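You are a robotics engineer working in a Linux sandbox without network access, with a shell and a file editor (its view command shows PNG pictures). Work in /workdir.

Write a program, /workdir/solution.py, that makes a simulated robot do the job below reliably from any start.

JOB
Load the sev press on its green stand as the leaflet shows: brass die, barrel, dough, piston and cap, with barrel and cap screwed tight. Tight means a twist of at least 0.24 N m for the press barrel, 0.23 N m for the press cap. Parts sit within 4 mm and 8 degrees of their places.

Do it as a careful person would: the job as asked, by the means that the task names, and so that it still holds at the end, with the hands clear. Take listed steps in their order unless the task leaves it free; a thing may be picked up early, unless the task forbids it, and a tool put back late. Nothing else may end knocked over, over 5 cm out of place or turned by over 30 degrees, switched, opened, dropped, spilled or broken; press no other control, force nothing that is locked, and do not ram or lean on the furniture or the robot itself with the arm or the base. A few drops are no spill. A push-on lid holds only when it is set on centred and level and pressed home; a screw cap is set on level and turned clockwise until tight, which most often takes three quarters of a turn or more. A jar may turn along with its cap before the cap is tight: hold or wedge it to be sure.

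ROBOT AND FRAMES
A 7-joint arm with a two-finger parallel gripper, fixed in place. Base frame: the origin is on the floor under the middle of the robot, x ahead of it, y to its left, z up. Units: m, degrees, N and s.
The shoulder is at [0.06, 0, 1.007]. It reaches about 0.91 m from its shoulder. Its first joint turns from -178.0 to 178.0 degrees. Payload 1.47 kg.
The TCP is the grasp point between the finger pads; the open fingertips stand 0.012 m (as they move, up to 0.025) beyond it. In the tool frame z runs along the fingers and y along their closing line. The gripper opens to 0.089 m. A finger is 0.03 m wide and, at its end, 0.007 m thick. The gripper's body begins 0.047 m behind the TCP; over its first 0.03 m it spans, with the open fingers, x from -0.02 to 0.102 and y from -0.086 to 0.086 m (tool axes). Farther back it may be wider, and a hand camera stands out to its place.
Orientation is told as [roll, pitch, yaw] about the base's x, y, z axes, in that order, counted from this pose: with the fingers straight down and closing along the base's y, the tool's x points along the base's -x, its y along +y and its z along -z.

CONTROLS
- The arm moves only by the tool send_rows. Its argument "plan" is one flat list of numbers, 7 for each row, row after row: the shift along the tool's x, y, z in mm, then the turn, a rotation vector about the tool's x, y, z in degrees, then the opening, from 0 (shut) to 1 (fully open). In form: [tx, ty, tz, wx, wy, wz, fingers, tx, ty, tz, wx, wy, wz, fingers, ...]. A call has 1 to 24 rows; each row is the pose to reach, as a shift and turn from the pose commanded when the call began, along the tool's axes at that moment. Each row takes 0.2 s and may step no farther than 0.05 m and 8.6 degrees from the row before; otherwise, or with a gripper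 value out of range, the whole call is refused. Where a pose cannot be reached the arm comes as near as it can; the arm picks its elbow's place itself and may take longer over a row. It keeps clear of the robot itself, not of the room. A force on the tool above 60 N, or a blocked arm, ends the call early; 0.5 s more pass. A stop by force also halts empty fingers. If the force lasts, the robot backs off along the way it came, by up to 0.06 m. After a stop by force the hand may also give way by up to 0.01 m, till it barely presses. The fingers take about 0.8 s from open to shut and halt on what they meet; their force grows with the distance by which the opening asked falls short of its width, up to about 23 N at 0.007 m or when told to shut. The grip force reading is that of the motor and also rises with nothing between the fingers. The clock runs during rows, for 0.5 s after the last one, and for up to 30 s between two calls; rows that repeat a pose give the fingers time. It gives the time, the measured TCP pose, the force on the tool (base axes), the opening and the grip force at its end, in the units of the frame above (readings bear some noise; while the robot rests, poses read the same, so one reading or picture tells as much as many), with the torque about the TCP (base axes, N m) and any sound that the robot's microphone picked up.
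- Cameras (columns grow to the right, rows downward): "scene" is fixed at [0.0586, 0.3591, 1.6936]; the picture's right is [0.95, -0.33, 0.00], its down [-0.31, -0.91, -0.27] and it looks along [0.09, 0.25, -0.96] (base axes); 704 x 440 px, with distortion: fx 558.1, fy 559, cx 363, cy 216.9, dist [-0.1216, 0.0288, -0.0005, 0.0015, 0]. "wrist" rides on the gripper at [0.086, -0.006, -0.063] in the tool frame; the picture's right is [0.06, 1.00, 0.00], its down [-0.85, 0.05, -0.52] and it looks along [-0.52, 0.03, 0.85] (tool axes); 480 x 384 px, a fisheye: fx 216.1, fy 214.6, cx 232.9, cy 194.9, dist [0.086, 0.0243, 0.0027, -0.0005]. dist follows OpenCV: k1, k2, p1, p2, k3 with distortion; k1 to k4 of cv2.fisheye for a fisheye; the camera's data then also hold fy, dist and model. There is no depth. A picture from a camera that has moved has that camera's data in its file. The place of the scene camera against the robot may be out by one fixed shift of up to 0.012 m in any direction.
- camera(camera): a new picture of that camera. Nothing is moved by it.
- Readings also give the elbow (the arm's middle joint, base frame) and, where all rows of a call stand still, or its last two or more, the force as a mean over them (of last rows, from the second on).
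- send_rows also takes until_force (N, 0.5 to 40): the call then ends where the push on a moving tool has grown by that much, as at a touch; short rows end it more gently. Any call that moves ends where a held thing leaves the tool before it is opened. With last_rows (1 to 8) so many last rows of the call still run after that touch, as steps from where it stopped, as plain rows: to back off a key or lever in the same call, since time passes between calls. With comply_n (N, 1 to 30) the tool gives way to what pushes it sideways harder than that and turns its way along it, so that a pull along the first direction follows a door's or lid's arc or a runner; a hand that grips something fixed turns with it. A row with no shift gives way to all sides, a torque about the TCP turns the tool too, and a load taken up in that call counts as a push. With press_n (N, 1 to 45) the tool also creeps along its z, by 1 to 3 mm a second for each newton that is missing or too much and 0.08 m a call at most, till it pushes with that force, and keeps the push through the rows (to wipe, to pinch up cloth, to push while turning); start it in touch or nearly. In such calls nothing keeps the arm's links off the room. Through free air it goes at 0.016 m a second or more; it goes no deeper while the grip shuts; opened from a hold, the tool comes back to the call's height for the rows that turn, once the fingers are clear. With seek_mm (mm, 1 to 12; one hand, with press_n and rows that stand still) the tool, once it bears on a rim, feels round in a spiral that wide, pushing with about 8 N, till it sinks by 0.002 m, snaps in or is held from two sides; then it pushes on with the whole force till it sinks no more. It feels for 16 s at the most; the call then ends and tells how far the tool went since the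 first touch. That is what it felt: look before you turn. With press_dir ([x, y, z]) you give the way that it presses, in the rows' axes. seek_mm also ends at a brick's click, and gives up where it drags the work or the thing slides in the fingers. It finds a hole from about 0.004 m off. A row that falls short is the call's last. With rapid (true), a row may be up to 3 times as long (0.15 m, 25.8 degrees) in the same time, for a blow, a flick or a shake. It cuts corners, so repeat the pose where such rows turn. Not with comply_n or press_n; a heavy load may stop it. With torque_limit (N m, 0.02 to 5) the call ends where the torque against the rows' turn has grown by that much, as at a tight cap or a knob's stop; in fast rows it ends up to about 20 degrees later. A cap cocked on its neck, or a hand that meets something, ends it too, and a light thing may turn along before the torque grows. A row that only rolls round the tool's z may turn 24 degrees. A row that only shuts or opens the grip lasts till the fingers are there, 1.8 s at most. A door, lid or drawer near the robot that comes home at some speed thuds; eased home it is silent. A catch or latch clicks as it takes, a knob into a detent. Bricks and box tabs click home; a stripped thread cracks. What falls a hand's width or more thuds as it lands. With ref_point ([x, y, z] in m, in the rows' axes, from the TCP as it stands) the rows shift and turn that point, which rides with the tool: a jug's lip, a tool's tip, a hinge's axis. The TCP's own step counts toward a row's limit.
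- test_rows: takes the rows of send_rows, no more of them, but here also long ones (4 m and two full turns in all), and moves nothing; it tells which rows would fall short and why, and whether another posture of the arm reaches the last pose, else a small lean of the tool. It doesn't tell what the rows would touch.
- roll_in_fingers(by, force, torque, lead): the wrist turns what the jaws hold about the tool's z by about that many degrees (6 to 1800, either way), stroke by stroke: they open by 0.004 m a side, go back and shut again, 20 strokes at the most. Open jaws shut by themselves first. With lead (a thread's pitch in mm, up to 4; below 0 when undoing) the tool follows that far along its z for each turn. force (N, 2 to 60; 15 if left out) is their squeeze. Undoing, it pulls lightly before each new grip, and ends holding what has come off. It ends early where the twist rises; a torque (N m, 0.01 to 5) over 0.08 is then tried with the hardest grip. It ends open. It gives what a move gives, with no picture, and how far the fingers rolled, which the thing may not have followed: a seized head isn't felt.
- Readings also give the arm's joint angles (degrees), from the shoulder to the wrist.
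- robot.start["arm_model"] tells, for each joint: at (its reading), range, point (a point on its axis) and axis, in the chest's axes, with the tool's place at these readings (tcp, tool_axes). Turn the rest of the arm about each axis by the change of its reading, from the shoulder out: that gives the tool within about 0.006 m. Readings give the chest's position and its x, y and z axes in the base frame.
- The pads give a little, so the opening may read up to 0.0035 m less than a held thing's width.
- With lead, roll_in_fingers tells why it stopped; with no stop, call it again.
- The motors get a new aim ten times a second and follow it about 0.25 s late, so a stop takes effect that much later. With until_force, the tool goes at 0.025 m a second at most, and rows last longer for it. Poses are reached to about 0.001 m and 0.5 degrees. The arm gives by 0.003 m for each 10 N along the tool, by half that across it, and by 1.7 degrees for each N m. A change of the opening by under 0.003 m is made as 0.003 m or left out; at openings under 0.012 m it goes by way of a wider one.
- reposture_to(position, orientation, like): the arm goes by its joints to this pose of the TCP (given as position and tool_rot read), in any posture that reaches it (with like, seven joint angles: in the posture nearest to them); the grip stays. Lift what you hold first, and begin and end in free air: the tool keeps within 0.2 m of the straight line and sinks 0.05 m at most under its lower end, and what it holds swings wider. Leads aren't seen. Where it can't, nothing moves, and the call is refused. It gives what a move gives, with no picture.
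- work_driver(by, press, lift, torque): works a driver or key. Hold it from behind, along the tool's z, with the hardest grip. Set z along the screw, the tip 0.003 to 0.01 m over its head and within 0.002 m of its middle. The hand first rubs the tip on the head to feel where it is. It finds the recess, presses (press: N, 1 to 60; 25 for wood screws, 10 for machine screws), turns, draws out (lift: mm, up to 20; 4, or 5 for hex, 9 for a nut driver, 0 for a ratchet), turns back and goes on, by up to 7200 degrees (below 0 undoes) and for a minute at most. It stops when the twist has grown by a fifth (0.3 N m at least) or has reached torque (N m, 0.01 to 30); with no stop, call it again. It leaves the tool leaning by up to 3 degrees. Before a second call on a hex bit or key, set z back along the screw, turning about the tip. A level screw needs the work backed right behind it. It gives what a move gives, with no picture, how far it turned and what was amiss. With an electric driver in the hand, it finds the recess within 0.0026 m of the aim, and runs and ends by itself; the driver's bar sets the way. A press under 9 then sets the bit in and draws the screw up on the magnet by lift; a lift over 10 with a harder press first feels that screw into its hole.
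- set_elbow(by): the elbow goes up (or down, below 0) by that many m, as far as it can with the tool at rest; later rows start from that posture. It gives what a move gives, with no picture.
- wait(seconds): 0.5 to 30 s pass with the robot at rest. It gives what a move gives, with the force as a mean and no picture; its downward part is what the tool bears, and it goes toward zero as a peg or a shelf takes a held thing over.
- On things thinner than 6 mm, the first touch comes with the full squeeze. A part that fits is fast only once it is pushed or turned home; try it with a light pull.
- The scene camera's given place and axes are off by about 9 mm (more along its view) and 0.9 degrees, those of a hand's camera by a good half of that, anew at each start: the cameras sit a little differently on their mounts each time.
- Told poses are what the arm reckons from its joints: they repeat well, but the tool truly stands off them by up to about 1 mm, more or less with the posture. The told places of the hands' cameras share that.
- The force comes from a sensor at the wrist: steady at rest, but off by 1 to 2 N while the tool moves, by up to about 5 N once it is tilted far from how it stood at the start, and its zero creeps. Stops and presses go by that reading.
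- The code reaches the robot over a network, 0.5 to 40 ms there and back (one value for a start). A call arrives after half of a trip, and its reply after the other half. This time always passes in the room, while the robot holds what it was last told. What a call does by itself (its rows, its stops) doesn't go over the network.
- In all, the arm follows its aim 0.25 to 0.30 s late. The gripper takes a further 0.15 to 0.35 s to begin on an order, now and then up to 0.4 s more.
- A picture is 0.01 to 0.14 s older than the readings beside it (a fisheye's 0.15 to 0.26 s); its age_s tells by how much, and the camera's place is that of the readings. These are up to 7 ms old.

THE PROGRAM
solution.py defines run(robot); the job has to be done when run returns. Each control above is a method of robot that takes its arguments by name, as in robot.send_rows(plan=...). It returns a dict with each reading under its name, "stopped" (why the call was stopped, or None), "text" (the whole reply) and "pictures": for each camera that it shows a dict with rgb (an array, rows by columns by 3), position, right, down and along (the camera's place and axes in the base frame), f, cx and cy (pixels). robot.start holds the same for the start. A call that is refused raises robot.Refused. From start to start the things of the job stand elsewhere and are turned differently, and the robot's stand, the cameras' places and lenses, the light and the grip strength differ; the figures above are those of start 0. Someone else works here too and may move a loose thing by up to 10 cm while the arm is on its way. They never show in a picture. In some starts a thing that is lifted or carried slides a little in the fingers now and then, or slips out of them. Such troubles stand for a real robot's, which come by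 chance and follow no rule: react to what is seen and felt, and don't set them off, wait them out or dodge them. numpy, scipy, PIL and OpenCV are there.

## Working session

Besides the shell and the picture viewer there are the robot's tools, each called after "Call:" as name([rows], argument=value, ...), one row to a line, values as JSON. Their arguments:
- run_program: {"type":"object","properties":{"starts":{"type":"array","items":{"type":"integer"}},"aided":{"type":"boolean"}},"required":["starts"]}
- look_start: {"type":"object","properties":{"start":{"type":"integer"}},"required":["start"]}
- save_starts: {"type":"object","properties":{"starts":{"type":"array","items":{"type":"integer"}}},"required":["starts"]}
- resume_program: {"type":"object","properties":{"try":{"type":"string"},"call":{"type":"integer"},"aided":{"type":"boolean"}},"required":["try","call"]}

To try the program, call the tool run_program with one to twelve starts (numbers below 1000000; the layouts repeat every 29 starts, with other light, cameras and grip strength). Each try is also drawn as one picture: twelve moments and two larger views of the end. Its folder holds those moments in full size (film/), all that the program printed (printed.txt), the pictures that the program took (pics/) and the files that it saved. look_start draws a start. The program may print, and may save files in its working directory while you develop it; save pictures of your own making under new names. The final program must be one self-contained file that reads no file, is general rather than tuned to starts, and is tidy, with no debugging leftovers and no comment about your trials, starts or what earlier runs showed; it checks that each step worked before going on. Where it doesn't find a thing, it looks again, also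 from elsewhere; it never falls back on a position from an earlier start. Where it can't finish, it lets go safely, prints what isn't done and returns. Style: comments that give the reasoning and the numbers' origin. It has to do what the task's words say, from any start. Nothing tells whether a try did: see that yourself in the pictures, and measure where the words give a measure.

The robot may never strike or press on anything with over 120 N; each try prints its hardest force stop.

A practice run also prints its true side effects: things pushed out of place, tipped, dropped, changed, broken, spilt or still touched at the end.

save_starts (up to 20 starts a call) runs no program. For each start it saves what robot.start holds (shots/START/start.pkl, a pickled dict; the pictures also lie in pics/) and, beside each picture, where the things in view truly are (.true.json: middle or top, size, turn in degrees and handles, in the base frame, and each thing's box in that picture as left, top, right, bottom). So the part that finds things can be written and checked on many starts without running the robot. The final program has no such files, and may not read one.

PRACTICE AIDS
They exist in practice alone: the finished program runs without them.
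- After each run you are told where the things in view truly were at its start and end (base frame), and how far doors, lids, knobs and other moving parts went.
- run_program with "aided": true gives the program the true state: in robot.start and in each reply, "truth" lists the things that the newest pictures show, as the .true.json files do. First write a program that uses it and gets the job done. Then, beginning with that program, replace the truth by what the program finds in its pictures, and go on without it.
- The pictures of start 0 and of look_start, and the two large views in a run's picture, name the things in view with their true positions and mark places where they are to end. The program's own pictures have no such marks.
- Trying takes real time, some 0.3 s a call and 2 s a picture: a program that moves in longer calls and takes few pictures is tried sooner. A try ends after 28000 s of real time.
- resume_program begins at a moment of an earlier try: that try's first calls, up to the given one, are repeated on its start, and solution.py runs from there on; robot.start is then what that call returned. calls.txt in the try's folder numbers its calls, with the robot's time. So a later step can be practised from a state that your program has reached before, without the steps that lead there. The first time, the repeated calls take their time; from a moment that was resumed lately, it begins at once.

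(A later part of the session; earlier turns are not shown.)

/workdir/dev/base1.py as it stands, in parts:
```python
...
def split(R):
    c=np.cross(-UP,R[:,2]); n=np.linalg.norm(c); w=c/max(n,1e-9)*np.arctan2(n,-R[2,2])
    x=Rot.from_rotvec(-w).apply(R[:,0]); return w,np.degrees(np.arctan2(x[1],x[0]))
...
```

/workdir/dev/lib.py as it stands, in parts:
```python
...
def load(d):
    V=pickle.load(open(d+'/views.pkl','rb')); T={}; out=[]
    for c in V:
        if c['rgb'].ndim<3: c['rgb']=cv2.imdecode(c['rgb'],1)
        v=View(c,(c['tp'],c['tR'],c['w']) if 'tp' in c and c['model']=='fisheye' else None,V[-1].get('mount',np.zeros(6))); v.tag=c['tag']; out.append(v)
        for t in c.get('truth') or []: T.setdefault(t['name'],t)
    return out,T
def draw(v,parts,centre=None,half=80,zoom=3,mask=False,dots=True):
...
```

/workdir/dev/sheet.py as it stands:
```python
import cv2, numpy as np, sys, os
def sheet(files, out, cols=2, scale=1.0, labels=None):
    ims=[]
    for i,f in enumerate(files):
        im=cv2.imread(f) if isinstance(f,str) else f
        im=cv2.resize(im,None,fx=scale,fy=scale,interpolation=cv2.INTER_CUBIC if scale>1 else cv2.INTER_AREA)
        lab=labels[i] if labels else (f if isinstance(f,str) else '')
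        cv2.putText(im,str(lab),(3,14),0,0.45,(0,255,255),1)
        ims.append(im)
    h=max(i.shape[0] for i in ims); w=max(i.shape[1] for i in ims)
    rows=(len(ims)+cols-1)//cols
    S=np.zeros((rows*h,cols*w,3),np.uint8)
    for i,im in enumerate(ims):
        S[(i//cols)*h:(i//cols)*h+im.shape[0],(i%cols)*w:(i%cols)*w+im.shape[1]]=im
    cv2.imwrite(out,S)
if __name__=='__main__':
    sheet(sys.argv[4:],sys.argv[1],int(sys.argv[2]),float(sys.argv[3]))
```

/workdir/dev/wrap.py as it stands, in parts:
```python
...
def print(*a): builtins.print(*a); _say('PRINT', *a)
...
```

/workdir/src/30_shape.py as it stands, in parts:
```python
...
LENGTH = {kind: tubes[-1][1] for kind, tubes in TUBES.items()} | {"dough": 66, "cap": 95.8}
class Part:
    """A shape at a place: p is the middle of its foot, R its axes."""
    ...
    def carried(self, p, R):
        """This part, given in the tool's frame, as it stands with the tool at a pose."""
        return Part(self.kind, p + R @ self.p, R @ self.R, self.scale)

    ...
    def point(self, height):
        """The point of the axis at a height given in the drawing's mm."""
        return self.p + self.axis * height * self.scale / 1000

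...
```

```bash
cd /workdir && awk '$1>=150 && $1<=240' runs/018_start3/log.txt | grep -v "pick\|choose" | sed 's/the force on the tool changed by as much a*//' | cut -c1-150; echo; awk '$1>=240 && $1<=270' runs/018_start0/log.txt | grep -v "sight_held" | cut -c1-170; sed -n '160,176p' runs/018_start3/calls.txt | cut -c1-150
```

```text
154  272 locate dough [0.446 0.471 0.787] tilt 0 err [-0.3  0.2 -0.4] true tilt 0 sup 0.82 v25 
164  291   stop row 3: the held thing left the tool; the commande  [0.4453, 0.4716, 0.8265] F [-0.4, 0.0, 0.1] Tz 0.0 w 0.0483 0.2  
167  295   stop row 3: the held thing left the tool; the commande  [0.4457, 0.4718, 0.8268] F [-0.2, 0.2, 0.3] Tz 0.0 w 0.0476 0.0  
170  299   stop row 3: the held thing left the tool; the commande  [0.4453, 0.4715, 0.8267] F [-0.3, 0.2, 0.2] Tz -0.01 w 0.0385 2.1  
175  306   stop row 3: the held thing left the tool; the commande  [0.4449, 0.4713, 0.826] F [-0.2, 0.5, 0.3] Tz 0.0 w 0.0399 1.5  
176  307 squeeze_gently (np.float64(0.0432), np.float64(0.03515091289714557), 0.0357, 3.4) 
178  310 sight_held True dough [0.449 0.471 0.82 ] tilt 0 err [ 1.3  0.5 -2. ] true tilt 0 w 0.0353 3.4 v27 sup 0.86 x [-4.5  0.1  1.2  1.3  0.1] 
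181  314 sight_held False dough [0.376 0.425 0.987] tilt 0 err [ 1.5  0.2 -1.6] true tilt 0 w 0.0353 3.4 v28 sup 0.86 x [ 0.4  0.1 -0.5  0.6  1.4] 
184  323   stop row 10:   [0.3713, 0.4258, 0.9557] F [-0.3, 0.0, 0.4] Tz -0.01 w 0.0353 3.5  
185  324   stop row 2:   [0.3713, 0.4258, 0.9557] F [-0.3, -0.1, 0.5] Tz -0.01 w 0.0353 3.1  
188  330     set_in {'foot': 126.092, 'sunk': 0, 'offset': [0.0, 0.0, 0.0]}
197  345   stop row 9:   [0.376, 0.4259, 0.9207] F [-0.3, 0.1, 0.5] Tz 0.0 w 0.0 20.2  
198  346   stop row 3:   [0.376, 0.4259, 0.9205] F [-0.4, -0.4, 1.8] Tz 0.0 w 0.0 20.2  
201  351 probe ('dough', 140.3, 139.5) 
201  351 PRINT dough: done
208  360 locate piston [0.466 0.298 0.769] tilt 2 err [ 0.4 -0.4 -0. ] true tilt 0 sup 0.87 v30 
220  381 sight_held False piston [0.466 0.297 0.805] tilt 2 err [-0.  -0.5 -0.4] true tilt 0 w 0.0161 27.8 v32 sup 0.77 x [ 0.5 -0.3 -1.  -1.8  0.5] 
223  386 sight_held False piston [0.376 0.426 0.97 ] tilt 0 err [ 0.4 -0.  -0.2] true tilt 2 w 0.0161 27.9 v33 sup 0.76 x [-0.1  0.1  0.3  0.3 -0.1] 
225  392   stop row 23:   [0.3757, 0.4262, 0.9399] F [-0.3, 0.0, -1.4] Tz 0.0 w 0.0161 28.0  
226  393   stop row 2:   [0.3754, 0.4261, 0.939] F [-0.2, 0.1, -1.4] Tz 0.0 w 0.0161 27.7  
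228  397     set_in {'foot': 144.239, 'sunk': 0, 'offset': [0.0, 0.0, 0.0]}
235  408   stop row 9:   [0.3761, 0.4252, 0.9524] F [-0.5, 0.0, 0.7] Tz 0.01 w 0.0 20.0  
236  410   stop row 5:   [0.3761, 0.4255, 0.9522] F [-0.5, -0.1, 0.6] Tz 0.0 w 0.0 20.7  
239  414 probe ('piston', 171.5, 170.8) 
239  414 PRINT piston: done

247  397   stop row 3: the held thing left the tool; the commande  [0.1204, 0.5112, 0.8197] F [-0.1, 0.1, -1.4] Tz 0.02 w 0.0424 1.6  
252  405 squeeze_gently (np.float64(0.0457), np.float64(0.03969998721872897), 0.0364, 13.5) 
253  405   stop row 2: the held thing left the tool; the commande  [0.1202, 0.5106, 0.8254] F [-0.1, 0.2, -0.1] Tz 0.0 w 0.042 4.0  
255  408     pick {'short': 0.0}
265  425   stop row 13: the force on the tool changed by as much   [0.2312, 0.5584, 0.957] F [-0.1, -0.1, 0.8] Tz 0.0 w 0.04 5.5  
266  425   stop row 2: the force on the tool changed by as much a  [0.2314, 0.5585, 0.9577] F [0.0, 0.2, 0.2] Tz 0.0 w 0.0433 0.1  
266  425 PRINT dough: it slipped out of the fingers
160 284.7 s send_rows
161 286.3 s send_rows
162 288.0 s send_rows
163 289.2 s send_rows
164 290.9 s send_rows
165 292.1 s send_rows
166 293.2 s send_rows
167 294.9 s send_rows
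168 296.0 s send_rows
169 297.2 s send_rows
170 299.2 s send_rows
171 300.9 s send_rows
172 302.1 s send_rows
173 303.4 s send_rows
174 304.6 s send_rows
175 306.3 s send_rows
176 307.4 s send_rows
```

```bash
cd /workdir && cat > solution.py <<'E'
def run(robot):
    def go(w,n=3):
        o=robot.send_rows(plan=[0,0,0,0,0,0,w/88.8]*n)
        return '%.1f>%.1f/%.1f%s'%(w,o['grip_width']*1000,o['gripper_force'],'!' if o['stopped'] else '')
    def wait():
        o=robot.wait(seconds=1); return 'wait %.1f/%.1f'%(o['grip_width']*1000,o['gripper_force'])
    print(robot.start['grip_width'])
    print(*[go(w) for w in (70,66,69,65,68,64,63,63,62,62,61,60,60,58,58,56,56,57,57,58,58)])
    for s in (0,1,2,3,4,5,6):
        print(go(52),go(43.2-s),wait(),go(43.2-s),go(43.2-s,6))
    print(go(60))
E
```

```text
(no output)
```

Call:
resume_program(try="runs/018_start3", call=160)

```text
start 3: the program ran to its end; ended at 364 s after 57 calls; force stops 0; side effects: none; picture: runs/019_start3/film.png
truly, at the start (base frame, m): brass sev die middle [0.276, 0.459, 0.777], turned -127.0 degrees; gram flour dough middle [0.446, 0.471, 0.787], turned -103.0 degrees; press piston middle [0.466, 0.298, 0.769], turned 96.0 degrees; press barrel middle [0.532, 0.413, 0.78], turned -94.0 degrees; press cap middle [0.384, 0.544, 0.773], turned 32.0 degrees; steel gathiya die middle [0.197, 0.417, 0.777], turned 25.0 degrees; die rest middle [0.236, 0.435, 0.765], turned -65.0 degrees; peanut chikki bar middle [0.14, 0.708, 0.763], turned 8.0 degrees; teal mailer right inner wall middle [0.014, 0.658, 0.755], turned to 0.0 degrees (shut 90.0, open 0.0)
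truly, at the end (base frame, m): brass sev die middle [0.376, 0.426, 0.827], turned -136.0 degrees; gram flour dough middle [0.446, 0.472, 0.787], turned -102.0 degrees; press barrel middle [0.376, 0.425, 0.88], turned 6.0 degrees; press cap middle [0.384, 0.544, 0.773], turned 32.0 degrees; leaflet middle [0.554, 0.671, 0.886], turned -46.0 degrees; die rest middle [0.236, 0.435, 0.765], turned -65.0 degrees; steel gathiya die middle [0.197, 0.417, 0.777], turned 25.0 degrees; peanut chikki bar middle [0.14, 0.708, 0.763], turned 8.0 degrees
truly, parts that move: teal mailer right inner wall turns from 90 (shut) to 0 (open) degrees: 0 at the start, 0 to 0 on the way, 0 at the end; teal mailer right wall top turns from 90 (shut) to 0 (open) degrees: 0 at the start, 0 to 0 on the way, 0 at the end; teal mailer right outer wall turns from 90 (shut) to 0 (open) degrees: -0 at the start, -0 to -0 on the way, -0 at the end; teal mailer right back ear turns from 90 (shut) to 0 (open) degrees: 0 at the start, 0 to 0 on the way, 0 at the end; teal mailer right front ear turns from 90 (shut) to 0 (open) degrees: -0 at the start, -0 to -0 on the way, -0 at the end; teal mailer right lid wing turns from 90 (shut) to 0 (open) degrees: 0 at the start, 0 to 0 on the way, 0 at the end
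0.0567
70.0>69.6/0.0 66.0>65.5/0.1 69.0>68.9/0.0 65.0>64.8/0.1 68.0>67.5/0.1 64.0>63.7/0.0 63.0>63.7/0.1 63.0>63.7/0.0 62.0>63.7/0.1 62.0>63.7/0.0 61.0>60.9/0.2 60.0>60.9/0.1 60.0>60.9/0.0 58.0>57.7/0.2 58.0>57.7/0.0 56.0>57.7/0.1 56.0>57.7/0.0 57.0>57.7/0.0 57.0>57.7/0.1 58.0>57.7/0.1 58.0>57.7/0.0
52.0>51.4/0.0 43.2>43.7/0.3 wait 43.7/0.2 43.2>43.7/0.0 43.2>43.7/0.1
52.0>51.4/0.1 42.2>42.7/0.2 wait 42.7/1.0 42.2>42.7/0.4 42.2>42.7/0.5
52.0>52.2/0.1 41.2>41.3/0.3 wait 41.3/1.7 41.2>41.3/0.6 41.2>41.3/0.6
52.0>52.2/0.0 40.2>40.9/1.9 wait 40.9/1.6 40.2>40.9/1.3 40.2>40.9/1.3
52.0>51.4/0.1 39.2>39.5/2.1 wait 39.5/2.4 39.2>39.5/2.3 39.2>39.5/2.6
52.0>52.5/0.1 38.2>38.8/1.3! wait 38.8/1.0 38.2>38.8/1.5 38.2>38.8/1.2
52.0>51.4/0.0 37.2>37.4/2.7 wait 37.4/2.2 37.2>37.4/2.9 37.2>37.4/1.9
60.0>59.5/0.0
```

```bash
cd /workdir && cat > solution.py <<'E'
def run(robot):
    def rep(o):
        return '%.1f/%.1f z%.1f Fz%.1f %s|'%(o['grip_width']*1000,o['gripper_force'],o['position'][2]*1000,o['wrist_force'][2],(o['stopped'] or '')[:200])
    def go(w,n=3,dz=0,**k):
        return rep(robot.send_rows(plan=sum([[0,0,dz*(i+1)/n,0,0,0,w/88.8] for i in range(n)],[]),**k))
    def tr():
        o=robot.camera(camera='wrist'); return [t['centre'] for t in o['truth'] if 'flour' in t['name']]
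    w=39.6
    print(rep(robot.start),tr(),rep(robot.wait(seconds=2)))
    print(*[go(w,1) for _ in range(8)])
    print(go(w,7,-35),tr(),rep(robot.wait(seconds=2)))
    print(*[go(w,1) for _ in range(6)],tr())
    print(*[go(w,5,d) for d in (-100,100,-100,100)],tr())
    print(rep(robot.wait(seconds=20)),tr())
    print(*[go(w,10,20,until_force=1.5) for _ in range(4)],tr())
    print(go(w,7,-10),tr(),go(w,7,9))
    print(go(60))
E
cat > dev/lg.sh <<'E'
#!/bin/bash
# lg.sh RUN [from to]
awk -v a=${2:-0} -v b=${3:-99999} '$1>=a && $1<=b' /workdir/runs/$1/log.txt | grep -v "    pick\|    sight_on\|    measure" | sed 's/the force on the tool changed by as much a*/force/; s/; the c*o*m*a*n*d*e* / /; s/np.float64//g; s/ true tilt /\//; s/  */ /g; s/ (1 is at the shoulder)//; s/; another post.*//' | cut -c1-${W:-150}
E
chmod +x dev/lg.sh; dev/lg.sh 018_start0 80 232; dev/lg.sh 018_start0 276 | grep -v stop
```

```text
 86 131 sight_held False barrel [0.345 0.493 0.808] tilt 90 err [ 0.9 0.6 -0.1]/90 w 0.0556 22.7 v18 sup 0.62 x [ 0.6 -0. -0.6 0.2 -0.4] 
 90 138 sight_held False barrel [0.232 0.561 0.91 ] tilt 0 err [-0.7 -0. 0.5]/180 w 0.0556 22.5 v19 sup 0.75 x [ 0.7 0. -1. -0.2 0.4] 
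 93 146 stop row 22: force [0.2361, 0.5571, 0.8793] F [0.0, 0.2, -0.2] Tz 0.01 w 0.0556 22.9 
 94 147 stop row 4: force [0.236, 0.5574, 0.8792] F [0.0, 0.3, 0.5] Tz 0.02 w 0.0556 22.3 
 99 152 sight_held False barrel [0.232 0.561 0.91 ] tilt 0 err [-0.6 0.4 0.5]/180 w 0.0556 22.7 v20 sup 0.72 x [ 0.5 0.1 -0.6 -0.2 1. ] 
101 159 stop row 23: force [0.236, 0.5573, 0.8795] F [0.1, 0.3, 0.0] Tz 0.01 w 0.0556 22.9 
102 160 stop row 4: force [0.2358, 0.5575, 0.8794] F [-0.2, 0.2, 0.4] Tz 0.0 w 0.0556 23.1 
106 166 set_in {'foot': 76.042, 'sunk': 2, 'offset': [0.0, 0.0, 0.0]}
114 180 sight_on_press barrel [0.232 0.561 0.877] tilt 0 err [ 0.3 0.2 -2.2]/180 foot 73.4 v22 
121 187 locate barrel [0.233 0.561 0.876] tilt 180 err [ 0.7 -0.1 -3.3]/180 sup 0.66 v24 
121 187 choose_grip cost 1.60 slant 100 lean 80 cam 0.98 open 0.068 
133 211 sight_held False barrel [0.233 0.56 0.912] tilt 180 err [ 1.1 -1.4 -2.1]/180 w 0.0547 23.0 v26 sup 0.73 x [-1. -0.1 -0.3 -1.1 -0.8] 
134 211 test row 22, 23, 24 (row 22: joint 7 at its end; short by 0.001 m and 50.0 degrees
135 211 test row 21, 22, 23, 24 (row 21: joint 7 at its end; short by 0.002 m and 51.0 degrees
136 211 test row 20, 21, 22, 23, 24 (row 20: joint 7 at its end; short by 0.004 m and 56.0 degrees
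137 211 test row 19, 20, 21, 22, 23, 24 (row 19: joint 7 at its end; short by 0.004 m and 63.0 degrees
138 211 test row 18, 19, 20, 21, 22, 23, 24 (row 18: joint 7 at its end; short by 0.004 m and 69.0 degrees
139 211 test row 18, 19, 20, 21, 22, 23, 24 (row 18: joint 7 at its end; short by 0.008 m and 76.0 degrees
140 211 test row 21, 22, 23, 24 (row 21: joint 7 at its end; short by 0.002 m and 47.0 degrees
141 211 test row 20, 21, 22, 23, 24 (row 20: joint 7 at its end; short by 0.004 m and 52.0 degrees
142 211 test row 19, 20, 21, 22, 23, 24 (row 19: joint 7 at its end; short by 0.004 m and 59.0 degrees
143 211 test row 18, 19, 20, 21, 22, 23, 24 (row 18: joint 7 at its end; short by 0.003 m and 67.0 degrees
144 211 test row 18, 19, 20, 21, 22, 23, 24 (row 18: joint 7 at its end; short by 0.008 m and 72.0 degrees
149 224 sight_held False barrel [0.232 0.561 0.91 ] tilt 0 err [-0.8 0.9 2.5]/1 w 0.0547 22.7 v27 sup 0.82 x [-1.4 0.1 0.2 -1.3 1.1] 
151 228 stop row 11: force [0.2255, 0.5631, 0.8877] F [-2.0, 0.4, -2.6] Tz 0.02 w 0.0547 22.5 
152 230 stop row 3: force [0.2255, 0.5631, 0.8877] F [-2.2, 0.9, -2.9] Tz 0.03 w 0.0547 22.8 
157 234 sight_held False barrel [0.232 0.561 0.911] tilt 0 err [-0.2 0.6 2.9]/0 w 0.0547 22.6 v28 sup 0.79 x [-1.6 -0.2 -0. -0.7 -1.7] 
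161 240 stop row 10: force [0.2256, 0.5629, 0.8878] F [-2.0, 1.3, -3.9] Tz -0.07 w 0.0547 22.7 
162 242 stop row 3: force [0.2256, 0.5629, 0.8878] F [-1.1, 0.0, -1.4] Tz 0.0 w 0.0547 22.9 
167 246 sight_held True barrel [0.232 0.56 0.909] tilt 1 err [-0.4 0.2 1.1]/0 w 0.0547 22.7 v29 sup 0.81 x [-2. 0.1 -0.5 -0.8 0.6] 
170 247 sight_held False barrel [0.232 0.561 0.911] tilt 0 err [-0.1 -0. 0.9]/1 w 0.0547 22.7 v30 sup 0.78 x [ 0.1 -0.1 -0.3 -0.1 -0.9] 
172 252 stop row 15: force [0.2277, 0.5624, 0.8881] F [-0.5, 0.5, -0.1] Tz -0.05 w 0.0547 22.4 
173 254 stop row 4: force [0.2277, 0.5623, 0.8881] F [-0.7, 0.6, 0.7] Tz -0.05 w 0.0547 22.8 
175 258 set_in {'foot': 82.907, 'sunk': 0, 'offset': [0.002, 0.0, 0.0]}
183 270 sight_on_press barrel [0.232 0.561 0.883] tilt 0 err [ 1.4 -0.1 -3.2]/0 foot 79.1 v32 
216 355 stop row 6: the torque grew by the amount asked [0.2311, 0.5609, 0.9299] F [-1.4, 0.7, -0.1] Tz 0.03 w 0.0556 22.4 
222 362 tighten {'twists': [0.029, 0.017, 0.028, 0.32, 0.17, 0.48], 'zero': 0.01}
222 362 tighten 0.48 
224 364 screw {'total': 761.799, 'stalls': 1, 'zero': 0.01}
224 364 screw True 
230 370 sight_on_press barrel [0.232 0.561 0.876] tilt 0 err [ 0.9 0. -2.9]/0 foot 72.8 v34 
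230 370 PRINT barrel: done
276 443 probe ('dough', 140.5, 139.5) 
276 443 PRINT dough: done
283 452 locate piston [0.04 0.764 0.761] tilt 1 err [ 0.7 0.5 -0.7]/0 sup 0.85 v42 
283 452 choose_grip cost 0.60 slant 20 lean 21 cam -0.34 open 0.029 
284 452 test row 16, 17, 18, 19, 20, 21, 22, 23, 24 (row 16: the arm would meet the robot's body; short by 0.0 m and 112.0 degrees
285 452 test row 16, 17, 18, 19, 20, 21, 22, 23, 24 (row 16: the arm would meet the robot's body; short by 0.0 m and 108.0 degrees
286 452 test row 15, 16, 17, 18, 19, 20, 21, 22, 23, 24 (row 15: the arm would meet the robot's body; short by 0.001 m and 117.0 degrees
287 452 test row 15, 16, 17, 18, 19, 20, 21, 22, 23, 24 (row 15: the arm would meet the robot's body; short by 0.001 m and 117.0 degrees
288 452 test row 15, 16, 17, 18, 19, 20, 21, 22, 23, 24 (row 15: the arm would meet the robot's body; short by 0.001 m and 110.0 degrees
289 452 test row 15, 16, 17, 18, 19, 20, 21, 22, 23, 24 (row 15: the arm is stretched; short by 0.002 m and 284.0 degrees
299 470 sight_held True piston [0.04 0.765 0.795] tilt 2 err [ 0.5 0.1 -1.8]/0 w 0.0168 22.8 v44 sup 0.69 x [ 0.7 -0.2 1.5 -3.1 0.4] 
302 475 sight_held False piston [0.232 0.561 0.973] tilt 0 err [ 0.6 1. -2.3]/2 w 0.0168 22.5 v45 sup 0.65 x [-0.4 0.3 -0.8 0.9 -1.4] 
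308 488 set_in {'foot': 141.966, 'sunk': 0, 'offset': [0.0, 0.0, 0.0]}
318 504 probe ('piston', 170.9, 170.8) 
318 504 PRINT piston: done
325 513 locate cap [-0.007 0.47 0.754] tilt 93 err [-0.1 0.5 -0.7]/93 sup 0.80 v47 
325 513 choose_grip cost 0.64 slant 90 lean 3 cam -1.00 open 0.023 
336 530 sight_held False cap [-0.007 0.47 0.79 ] tilt 93 err [ 0.7 0.4 -0.2]/93 w 0.0099 23.4 v49 sup 0.67 x [ 1. 0.3 -0.7 0.2 0.3] 
340 539 sight_held True cap [0.231 0.559 1.007] tilt 0 err [-0.7 -1.2 -0.1]/1 w 0.0099 23.3 v50 sup 0.67 x [ 1.1 0.3 -2.3 -0.4 -3.1] 
343 540 sight_held False cap [0.232 0.561 1.008] tilt 0 err [-0.1 -1.1 -0.3]/1 w 0.0099 23.1 v51 sup 0.63 x [-0.3 0.7 0.4 -0.1 -0. ] 
348 552 set_in {'foot': 169.275, 'sunk': 0, 'offset': [0.0, 0.0, 0.0]}
355 563 sight_on_press cap [0.232 0.562 0.978] tilt 0 err [ 0.8 0.6 -0.2]/0 foot 169.0 v53 
392 647 tighten {'twists': [0.07, 0.19, 0.23, 0.24, 0.25, 0.29, 0.3, 0.3, 0.36, 0.35, 0.38], 'zero': 0.01}
392 647 tighten 0.37 
393 648 screw {'total': 735.5, 'stalls': 1, 'zero': 0.01}
393 648 screw True 
399 654 sight_on_press cap [0.232 0.561 0.971] tilt 1 err [ 1.5 -0.2 -1.1]/0 foot 162.6 v55 
399 654 PRINT cap: done
403 659 cpu 37 pics 57
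```

Call:
resume_program(try="runs/018_start0", call=243, aided=true)

```text
start 0: the program ran to its end; ended at 449 s after 36 calls; force stops 0; side effects: none; picture: runs/020_start0/film.png
truly, at the start (base frame, m): brass sev die middle [0.12, 0.636, 0.767], turned 32.0 degrees; gram flour dough middle [0.119, 0.51, 0.781], turned -71.0 degrees; press piston middle [0.039, 0.764, 0.762], turned 93.0 degrees; press barrel middle [0.344, 0.493, 0.773], turned -114.0 degrees; press cap middle [-0.007, 0.47, 0.755], turned 137.0 degrees; steel gathiya die middle [0.061, 0.568, 0.767], turned 47.0 degrees; die rest middle [0.092, 0.602, 0.755], turned -43.0 degrees; dough saucer middle [0.185, 0.371, 0.749], turned 72.0 degrees
truly, at the end (base frame, m): brass sev die middle [0.232, 0.56, 0.823], turned 33.0 degrees; gram flour dough middle [0.12, 0.51, 0.781], turned -70.0 degrees; press piston middle [0.039, 0.764, 0.762], turned 93.0 degrees; press barrel middle [0.231, 0.561, 0.879], turned 112.0 degrees; press cap middle [-0.007, 0.47, 0.755], turned 137.0 degrees; steel gathiya die middle [0.061, 0.568, 0.767], turned 47.0 degrees; die rest middle [0.092, 0.602, 0.755], turned -43.0 degrees; dough saucer middle [0.185, 0.371, 0.749], turned 72.0 degrees; peanut chikki bar middle [-0.039, 0.784, 0.753], turned -8.0 degrees; leaflet middle [0.345, 0.797, 0.878], turned -37.0 degrees
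truly, parts that move: teal mailer right inner wall turns from 90 (shut) to 0 (open) degrees: 0 at the start, 0 to 0 on the way, 0 at the end; teal mailer right wall top turns from 90 (shut) to 0 (open) degrees: 0 at the start, 0 to 0 on the way, 0 at the end; teal mailer right front ear turns from 90 (shut) to 0 (open) degrees: -0 at the start, -0 to -0 on the way, -0 at the end; teal mailer right outer wall turns from 90 (shut) to 0 (open) degrees: -0 at the start, -0 to -0 on the way, -0 at the end
58.8/0.1 z820.9 Fz0.1 | [[0.119, 0.51, 0.781]] 58.8/0.0 z820.9 Fz0.1 |
40.7/4.7 z821.8 Fz2.7 | 40.7/3.5 z821.8 Fz2.8 | 40.7/3.7 z821.8 Fz2.7 | 40.7/4.4 z821.8 Fz2.7 | 40.7/3.9 z821.8 Fz2.7 | 40.7/3.9 z821.8 Fz2.8 | 40.7/4.0 z821.8 Fz2.7 | 40.7/3.8 z821.8 Fz2.7 |
40.7/3.1 z855.6 Fz-1.6 | [[0.12, 0.511, 0.814]] 40.7/3.5 z855.5 Fz-1.5 |
40.7/3.6 z855.5 Fz-1.5 | 40.7/3.7 z855.5 Fz-1.4 | 40.7/3.4 z855.5 Fz-1.4 | 40.7/3.6 z855.5 Fz-1.4 | 40.7/3.3 z855.5 Fz-1.5 | 40.7/3.4 z855.5 Fz-1.4 | [[0.12, 0.511, 0.814]]
40.7/3.1 z955.7 Fz-1.2 | 40.7/3.2 z856.1 Fz-1.0 | 40.7/3.3 z955.3 Fz-1.3 | 40.7/4.0 z856.0 Fz-1.0 | [[0.119, 0.51, 0.815]]
40.7/3.8 z855.6 Fz-1.3 | [[0.119, 0.51, 0.814]]
40.7/4.0 z835.0 Fz-1.3 | 40.7/4.2 z821.8 Fz0.1 stopped in row 9: the force on the tool changed by as much as was asked; the commanded pose now lies on the row's line, as far along as the tool got| 40.7/3.4 z821.8 Fz0.3 stopped in row 2: the force on the tool changed by as much as was asked; the commanded pose now lies on the row's line, as far along as the tool got| 40.7/3.6 z821.8 Fz0.4 stopped in row 2: the force on the tool changed by as much as was asked; the commanded pose now lies on the row's line, as far along as the tool got| [[0.119, 0.51, 0.781]]
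40.7/3.6 z831.9 Fz-1.2 | [[0.12, 0.511, 0.791]] 40.7/3.6 z822.3 Fz-1.1 |
59.6/0.1 z822.4 Fz0.3 |
```

```bash
cd /workdir && dev/lg.sh 018_start1 75 160; dev/lg.sh 018_start1 225 262 | grep -v PRINT; echo; dev/lg.sh 018_start2 90 155; dev/lg.sh 018_start2 205 340|grep -v "row [1-5]: force"
```

```text
 82 127 sight_held False barrel [0.552 0.379 0.808] tilt 90 err [ 0.1 -0.3 0.5]/90 w 0.0525 21.2 v18 sup 0.51 x [ 0.1 -0.1 -1.1 -0.8 -0.8] 
 86 135 sight_held False barrel [0.433 0.535 0.905] tilt 0 err [-1. 0.2 -0.7]/1 w 0.0525 21.4 v19 sup 0.63 x [ 1. 0.1 -1.5 0.1 1.2] 
 90 142 stop row 17: force [0.4245, 0.535, 0.8777] F [-2.1, -2.0, 2.8] Tz -0.02 w 0.0525 21.7 
 91 144 stop row 2: force [0.4245, 0.535, 0.8778] F [-2.3, 0.1, 0.0] Tz -0.04 w 0.0525 21.8 
 93 148 set_in {'foot': 78.643, 'sunk': 0, 'offset': [0.0, 0.0, 0.0]}
101 161 sight_on_press barrel [0.432 0.535 0.879] tilt 0 err [-0.1 -0.8 1.7]/0 foot 80.1 v21 
102 161 test row 15, 16, 17, 18, 19, 20, 21, 22, 23, 24 (row 15: joint 7 at its end; short by 0.001 m and 109.0 degrees; another p
103 161 test row 15, 16, 17, 18, 19, 20, 21, 22, 23, 24 (row 15: joint 7 at its end; short by 0.001 m and 109.0 degrees; another p
104 161 test row 15, 16, 17, 18, 19, 20, 21, 22, 23, 24 (row 15: joint 7 at its end; short by 0.001 m and 109.0 degrees; another p
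105 161 test row 15, 16, 17, 18, 19, 20, 21, 22, 23, 24 (row 15: joint 7 at its end; short by 0.001 m and 107.0 degrees; another p
106 161 test row 15, 16, 17, 18, 19, 20, 21, 22, 23, 24 (row 15: joint 7 at its end; short by 0.0 m and 105.0 degrees; another pos
107 161 test row 15, 16, 17, 18, 19, 20, 21, 22, 23, 24 (row 15: joint 7 at its end; short by 0.0 m and 101.0 degrees; another pos
108 161 test row 18, 19, 20, 21, 22, 23, 24 (row 18: joint 7 at its end; short by 0.0 m and 107.0 degrees
109 161 test row 18, 19, 20, 21, 22, 23, 24 (row 18: joint 7 at its end; short by 0.0 m and 107.0 degrees
110 161 test row 18, 19, 20, 21, 22, 23, 24 (row 18: joint 7 at its end; short by 0.0 m and 107.0 degrees
111 161 test row 17, 18, 19, 20, 21, 22, 23, 24 (row 17: joint 7 at its end; short by 0.001 m and 110.0 degrees
112 161 test row 17, 18, 19, 20, 21, 22, 23, 24 (row 17: joint 7 at its end; short by 0.001 m and 108.0 degrees
113 161 test row 16, 17, 18, 19, 20, 21, 22, 23, 24 (row 16: joint 7 at its end; short by 0.0 m and 112.0 degrees
114 161 test row 20, 21, 22, 23, 24 (row 20: joint 7 at its end; short by 0.0 m and 108.0 degrees
115 161 test row 20, 21, 22, 23, 24 (row 20: joint 7 at its end; short by 0.0 m and 108.0 degrees
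116 161 test row 20, 21, 22, 23, 24 (row 20: joint 7 at its end; short by 0.0 m and 108.0 degrees
117 161 test row 20, 21, 22, 23, 24 (row 20: joint 7 at its end; short by 0.0 m and 105.0 degrees
118 161 test row 19, 20, 21, 22, 23, 24 (row 19: joint 7 at its end; short by 0.001 m and 109.0 degrees
119 161 test row 18, 19, 20, 21, 22, 23, 24 (row 18: joint 7 at its end; short by 0.0 m and 112.0 degrees
146 236 stop row 18: the torque grew by the amount asked [0.4328, 0.5363, 0.9245] F [0.6, 2.5, 0.5] Tz -0.04 w 0.0515 20.8 
149 240 tighten {'twists': [-0.039, 0.35, 0.53], 'zero': 0.01}
149 240 tighten 0.52 
152 244 screw {'total': 654.404, 'stalls': 1, 'zero': 0.01}
152 244 screw True 
158 251 sight_on_press barrel [0.432 0.535 0.874] tilt 0 err [-0.1 -1.3 2.4]/0 foot 75.8 v23 
158 251 PRINT barrel: done
227 364 sight_held False piston [0.433 0.536 0.964] tilt 0 err [-1.3 0.6 -0. ]/2 w 0.0160 21.7 v33 sup 0.86 x [ 0.2 0.1 -0.7 0.9 0.1] 
230 369 stop row 11: force [0.4312, 0.537, 0.96] F [-1.2, 1.7, -0.5] Tz 0.01 w 0.016 21.9 
231 370 stop row 2: force [0.4315, 0.5367, 0.9603] F [-1.3, 1.6, -0.1] Tz 0.01 w 0.016 21.8 
236 374 sight_held False piston [0.432 0.536 0.964] tilt 0 err [-0.7 1.3 0.7]/2 w 0.0160 22.1 v34 sup 0.83 x [ 0.4 0. -0.4 0.9 0. ] 
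240 381 stop row 12: force [0.4314, 0.5371, 0.9604] F [-0.7, 0.4, -0.5] Tz 0.0 w 0.016 22.0 
241 382 stop row 3: force [0.4312, 0.537, 0.9574] F [-1.4, 1.1, -0.9] Tz -0.01 w 0.016 21.5 
242 384 stop row 6: force [0.4314, 0.5369, 0.9516] F [-2.4, 0.8, -0.5] Tz -0.01 w 0.016 22.0 
243 385 stop row 3: force [0.4311, 0.5369, 0.9507] F [-2.3, 2.0, -0.9] Tz -0.02 w 0.016 21.2 
245 389 set_in {'foot': 159.783, 'sunk': 0, 'offset': [0.0, 0.0, 0.0]}
254 403 stop row 16: force [0.4328, 0.5361, 0.9432] F [-0.5, -0.2, 0.9] Tz -0.01 w 0.0 15.8 
255 404 stop row 3: force [0.433, 0.5363, 0.9433] F [-0.4, -0.1, 1.0] Tz 0.0 w 0.0 16.6 
257 408 probe ('piston', 169.1, 170.8) 

 92 140 sight_held True barrel [0.403 0.505 0.901] tilt 2 err [-2.9 1. 0.5]/1 w 0.0475 24.7 v21 sup 0.66 x [ 0.8 0.2 -0.8 -1.3 1.9] 
 95 142 sight_held True barrel [0.407 0.504 0.899] tilt 1 err [-0.4 1.1 -1.2]/1 w 0.0475 24.4 v22 sup 0.61 x [-1.8 -0.5 1.9 -1. -5.2] 
 98 144 sight_held False barrel [0.404 0.504 0.901] tilt 0 err [-0.9 0.7 -1.4]/1 w 0.0475 24.6 v23 sup 0.60 x [ 0.1 -0.3 0.5 0.3 -1.9] 
100 150 stop row 19: force [0.3967, 0.505, 0.8742] F [0.0, 0.2, 0.4] Tz -0.01 w 0.0475 24.7 
101 152 stop row 4: force [0.3966, 0.5052, 0.8742] F [-0.3, 0.3, 1.0] Tz -0.01 w 0.0475 24.8 
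103 156 set_in {'foot': 79.142, 'sunk': 0, 'offset': [0.0, 0.0, 0.0]}
111 169 sight_on_press barrel [0.404 0.504 0.874] tilt 0 err [ 0.3 -0.2 0.9]/0 foot 79.9 v25 
144 251 stop row 9: the torque grew by the amount asked [0.4046, 0.5037, 0.9155] F [0.2, 0.0, 0.1] Tz -0.48 w 0.0473 24.4 
146 254 tighten {'twists': [-0.48, 0.73], 'zero': 0.0}
146 254 tighten 0.73 
147 256 screw {'total': 787.9, 'stalls': 1, 'zero': 0.0}
147 256 screw True 
153 263 sight_on_press barrel [0.404 0.503 0.869] tilt 1 err [ 0.1 -0.6 1.9]/0 foot 74.5 v27 
153 263 PRINT barrel: done
214 362 sight_held True piston [0.29 0.407 0.803] tilt 2 err [ 0.1 -0.4 1.3]/0 w 0.0145 25.0 v36 sup 0.77 x [-0.7 -0.2 0.8 -3.4 -0. ] 
217 366 sight_held False piston [0.405 0.504 0.953] tilt 0 err [ 0.2 -1.3 1.3]/2 w 0.0145 24.8 v37 sup 0.87 x [-0.2 -0.1 0.5 1.9 -0.2] 
219 369 stop row 9: force [0.4041, 0.5033, 0.9512] F [0.1, 0.1, -1.7] Tz 0.01 w 0.0145 25.1 
225 375 sight_held False piston [0.405 0.504 0.954] tilt 0 err [ 0.5 -0.9 0.9]/2 w 0.0145 25.2 v38 sup 0.76 x [ 0.4 -0.1 -0.3 1.4 -0.1] 
227 379 stop row 9: force [0.4053, 0.5038, 0.9514] F [0.0, -0.5, -1.7] Tz 0.01 w 0.0145 24.5 
233 384 sight_held False piston [0.404 0.504 0.954] tilt 0 err [ 0.2 -1.1 0.8]/2 w 0.0145 25.1 v39 sup 0.81 x [0.1 0. 0.1 1.7 0.1] 
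237 390 stop row 9: force [0.4057, 0.5034, 0.9506] F [-1.0, -2.3, -0.9] Tz 0.01 w 0.0145 24.8 
243 396 sight_held False piston [0.405 0.505 0.954] tilt 0 err [-0.1 -1.2 0.7]/2 w 0.0145 24.9 v40 sup 0.82 x [-0.2 -0.2 0.1 1.7 -0.4] 
246 400 stop row 9: force [0.4054, 0.5049, 0.9528] F [-0.3, -0.4, -0.3] Tz 0.01 w 0.0145 25.4 
252 406 sight_held False piston [0.405 0.504 0.954] tilt 0 err [ 0.5 -1.2 1. ]/2 w 0.0145 24.7 v41 sup 0.79 x [ 0.3 -0.1 0.2 1.6 -0.1] 
255 410 stop row 8: force [0.4044, 0.5055, 0.9531] F [0.1, 0.1, -1.7] Tz 0.01 w 0.0145 24.6 
262 417 sight_held False piston [0.405 0.504 0.954] tilt 0 err [-0.1 -1.3 0.5]/2 w 0.0145 25.1 v42 sup 0.79 x [-0. -0. -0.5 1.3 -0.1] 
264 421 stop row 10: force [0.4037, 0.5037, 0.952] F [0.7, -0.5, -1.1] Tz 0.0 w 0.0145 25.3 
270 426 sight_held False piston [0.404 0.504 0.954] tilt 0 err [ 1.1 -1.6 0.6]/2 w 0.0145 25.2 v43 sup 0.81 x [0.1 0. 0.2 1.6 0. ] 
272 430 stop row 13: force [0.4045, 0.5022, 0.9443] F [0.9, -0.7, -2.0] Tz 0.01 w 0.0145 24.9 
278 439 set_in {'foot': 153.185, 'sunk': 0, 'offset': [-0.001, -0.001, 0.0]}
285 450 stop row 15: force [0.4046, 0.5038, 0.9354] F [0.0, 0.0, 0.1] Tz 0.01 w 0.0 19.9 
289 456 probe ('piston', 168.2, 170.8) 
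289 456 PRINT piston: done
296 465 locate cap [0.474 0.387 0.772] tilt 107 err [0.3 0.1 2. ]/106 sup 0.72 v45 
296 465 choose_grip cost 0.52 slant 100 lean 7 cam -0.98 open 0.021 
305 479 sight_held False cap [0.474 0.387 0.807] tilt 106 err [0.1 0.4 2.3]/106 w 0.0088 25.5 v47 sup 0.60 x [ 0.4 -0.1 0.2 0.6 -1.5] 
309 488 sight_held True cap [0.404 0.505 0.982] tilt 3 err [ 0.1 -0.8 -2.1]/0 w 0.0088 25.5 v48 sup 0.59 x [ 1.7 0. 0.6 2.7 -7.4] 
312 490 sight_held False cap [0.405 0.504 0.984] tilt 0 err [ 0.6 -0.8 -2.1]/3 w 0.0088 25.2 v49 sup 0.63 x [ 0.3 0.1 0.2 0.2 -0.8] 
316 497 stop row 16: force [0.414, 0.4912, 0.9591] F [-0.3, 0.1, 0.1] Tz 0.01 w 0.0088 25.1 
321 502 sight_held False cap [0.404 0.504 0.984] tilt 0 err [ 0.2 -0.8 -1.5]/3 w 0.0088 24.6 v50 sup 0.63 x [ 0.1 0.1 0.2 0.1 -1. ] 
325 510 stop row 17: force [0.4133, 0.4911, 0.9591] F [0.0, 0.1, 0.0] Tz 0.03 w 0.0088 25.2 
330 514 sight_held False cap [0.404 0.504 0.984] tilt 0 err [ 0.3 -0.3 -1.2]/3 w 0.0088 25.1 v51 sup 0.62 x [ 0.5 -0. 0.4 0.1 -0.7] 
332 520 stop row 19: force [0.415, 0.4897, 0.9559] F [-0.8, -2.7, -3.1] Tz 0.05 w 0.0088 24.8 
337 529 set_in {'foot': 166.553, 'sunk': 0, 'offset': [0.002, 0.0, 0.0]}
```

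```bash
cd /workdir && dev/lg.sh 018_start1 258 280 | grep -v PRINT | head -8; cat > solution.py <<'E'
def run(robot):
    out=[]
    for i in range(70):
        o=robot.send_rows(plan=[0,0,0,0,0,2.5,0]*2)
        out.append('%.2f'%o['torque'][2])
        extra={k:v for k,v in o.items() if k not in robot.start and k not in('text',)}
        if extra or 'crack' in o['text']: print(i,extra); break
    print(*out)
    robot.send_rows(plan=[0,0,0,0,0,0,1]*2)
E
```

```text
264 417 locate cap [0.476 0.444 0.77 ] tilt 102 err [-0. -0.1 1.7]/102 sup 0.75 v36 
264 417 choose_grip cost 0.66 slant 110 lean 8 cam -0.94 open 0.022 
275 437 sight_held True cap [0.476 0.445 0.804] tilt 101 err [0. 0.5 1.7]/100 w 0.0096 21.7 v38 sup 0.57 x [-0.6 0.2 1. -1.6 -0.9] 
279 447 sight_held True cap [0.433 0.536 0.993] tilt 1 err [ 1.6 -1.3 -1.7]/1 w 0.0096 22.5 v39 sup 0.66 x [ 2.1 0.1 -1.1 -0.9 -1. ] 
279 447 cpu 45 pics 40
```

Call:
resume_program(try="runs/017_start7", call=325)

```text
start 7: the program ran to its end; ended at 653 s after 71 calls; force stops 0; side effects: none; picture: runs/021_start7/film.png
truly, at the start (base frame, m): brass sev die middle [0.057, 0.551, 0.764], turned -140.0 degrees; gram flour dough middle [0.198, 0.664, 0.777], turned -33.0 degrees; press piston middle [0.316, 0.61, 0.759], turned -177.0 degrees; press barrel middle [0.375, 0.47, 0.77], turned 26.0 degrees; press cap middle [0.117, 0.418, 0.762], turned 14.0 degrees; dough saucer middle [0.229, 0.273, 0.747], turned 56.0 degrees
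truly, at the end (base frame, m): press barrel middle [0.215, 0.53, 0.873], turned 30.0 degrees; press cap middle [0.215, 0.53, 0.963], turned -88.0 degrees; die rest middle [0.02, 0.539, 0.752], turned -67.0 degrees; steel gathiya die middle [-0.02, 0.522, 0.764], turned 23.0 degrees; leaflet middle [0.342, 0.811, 0.875], turned -40.0 degrees; dough saucer middle [0.229, 0.273, 0.747], turned 56.0 degrees; peanut chikki bar middle [-0.027, 0.717, 0.752], turned -36.0 degrees
truly, parts that move: teal mailer right front ear turns from 90 (shut) to 0 (open) degrees: -0 at the start, -0 to -0 on the way, -0 at the end; teal mailer front wall turns from 90 (shut) to 0 (open) degrees: 0 at the start, 0 to 0 on the way, 0 at the end; teal mailer right inner wall turns from 90 (shut) to 0 (open) degrees: 0 at the start, 0 to 0 on the way, 0 at the end; teal mailer right wall top turns from 90 (shut) to 0 (open) degrees: 0 at the start, 0 to 0 on the way, 0 at the end; teal mailer right outer wall turns from 90 (shut) to 0 (open) degrees: -0 at the start, -0 to -0 on the way, -0 at the end
0.37 0.39 0.37 0.40 0.57 0.70 0.74 0.76 0.78 0.83 0.90 0.93 1.02 1.03 1.13 1.24 1.30 1.35 1.35 1.49 1.65 1.55 1.46 1.40 1.33 1.26 1.21 1.15 1.09 1.05 1.01 0.97 0.95 0.92 0.91 0.89 0.88 0.86 0.85 0.85 0.84 0.83 0.82 0.82 0.81 0.81 0.80 0.79 0.79 0.79 0.79 0.78 0.78 0.78 0.77 0.78 0.77 0.77 0.77 0.77 0.76 0.76 0.77 0.76 0.76 0.76 0.76 0.76 0.75 0.76
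```

```bash
cd /workdir && cat > dev/held.py <<'E'
from lib import *
ims=[]
for a in sys.argv[1:]:
    d,I=a.split(':'); d='runs/'+d; V,T=load(d); raw=pickle.load(open(d+'/views.pkl','rb'))
    for i in map(int,I.split(',')):
        c=raw[i]; p=Part(*c['held']).carried(c['tp'],c['tR'])
        ims.append(draw(V[i],[p],centre=p.point(LENGTH[p.kind]*.4),half=125,zoom=2))
sheet(ims,'pics/a.png',min(3,len(ims)),1.0)
E
python dev/held.py 018_start2:47,48,21
```

```text
(no output)
```

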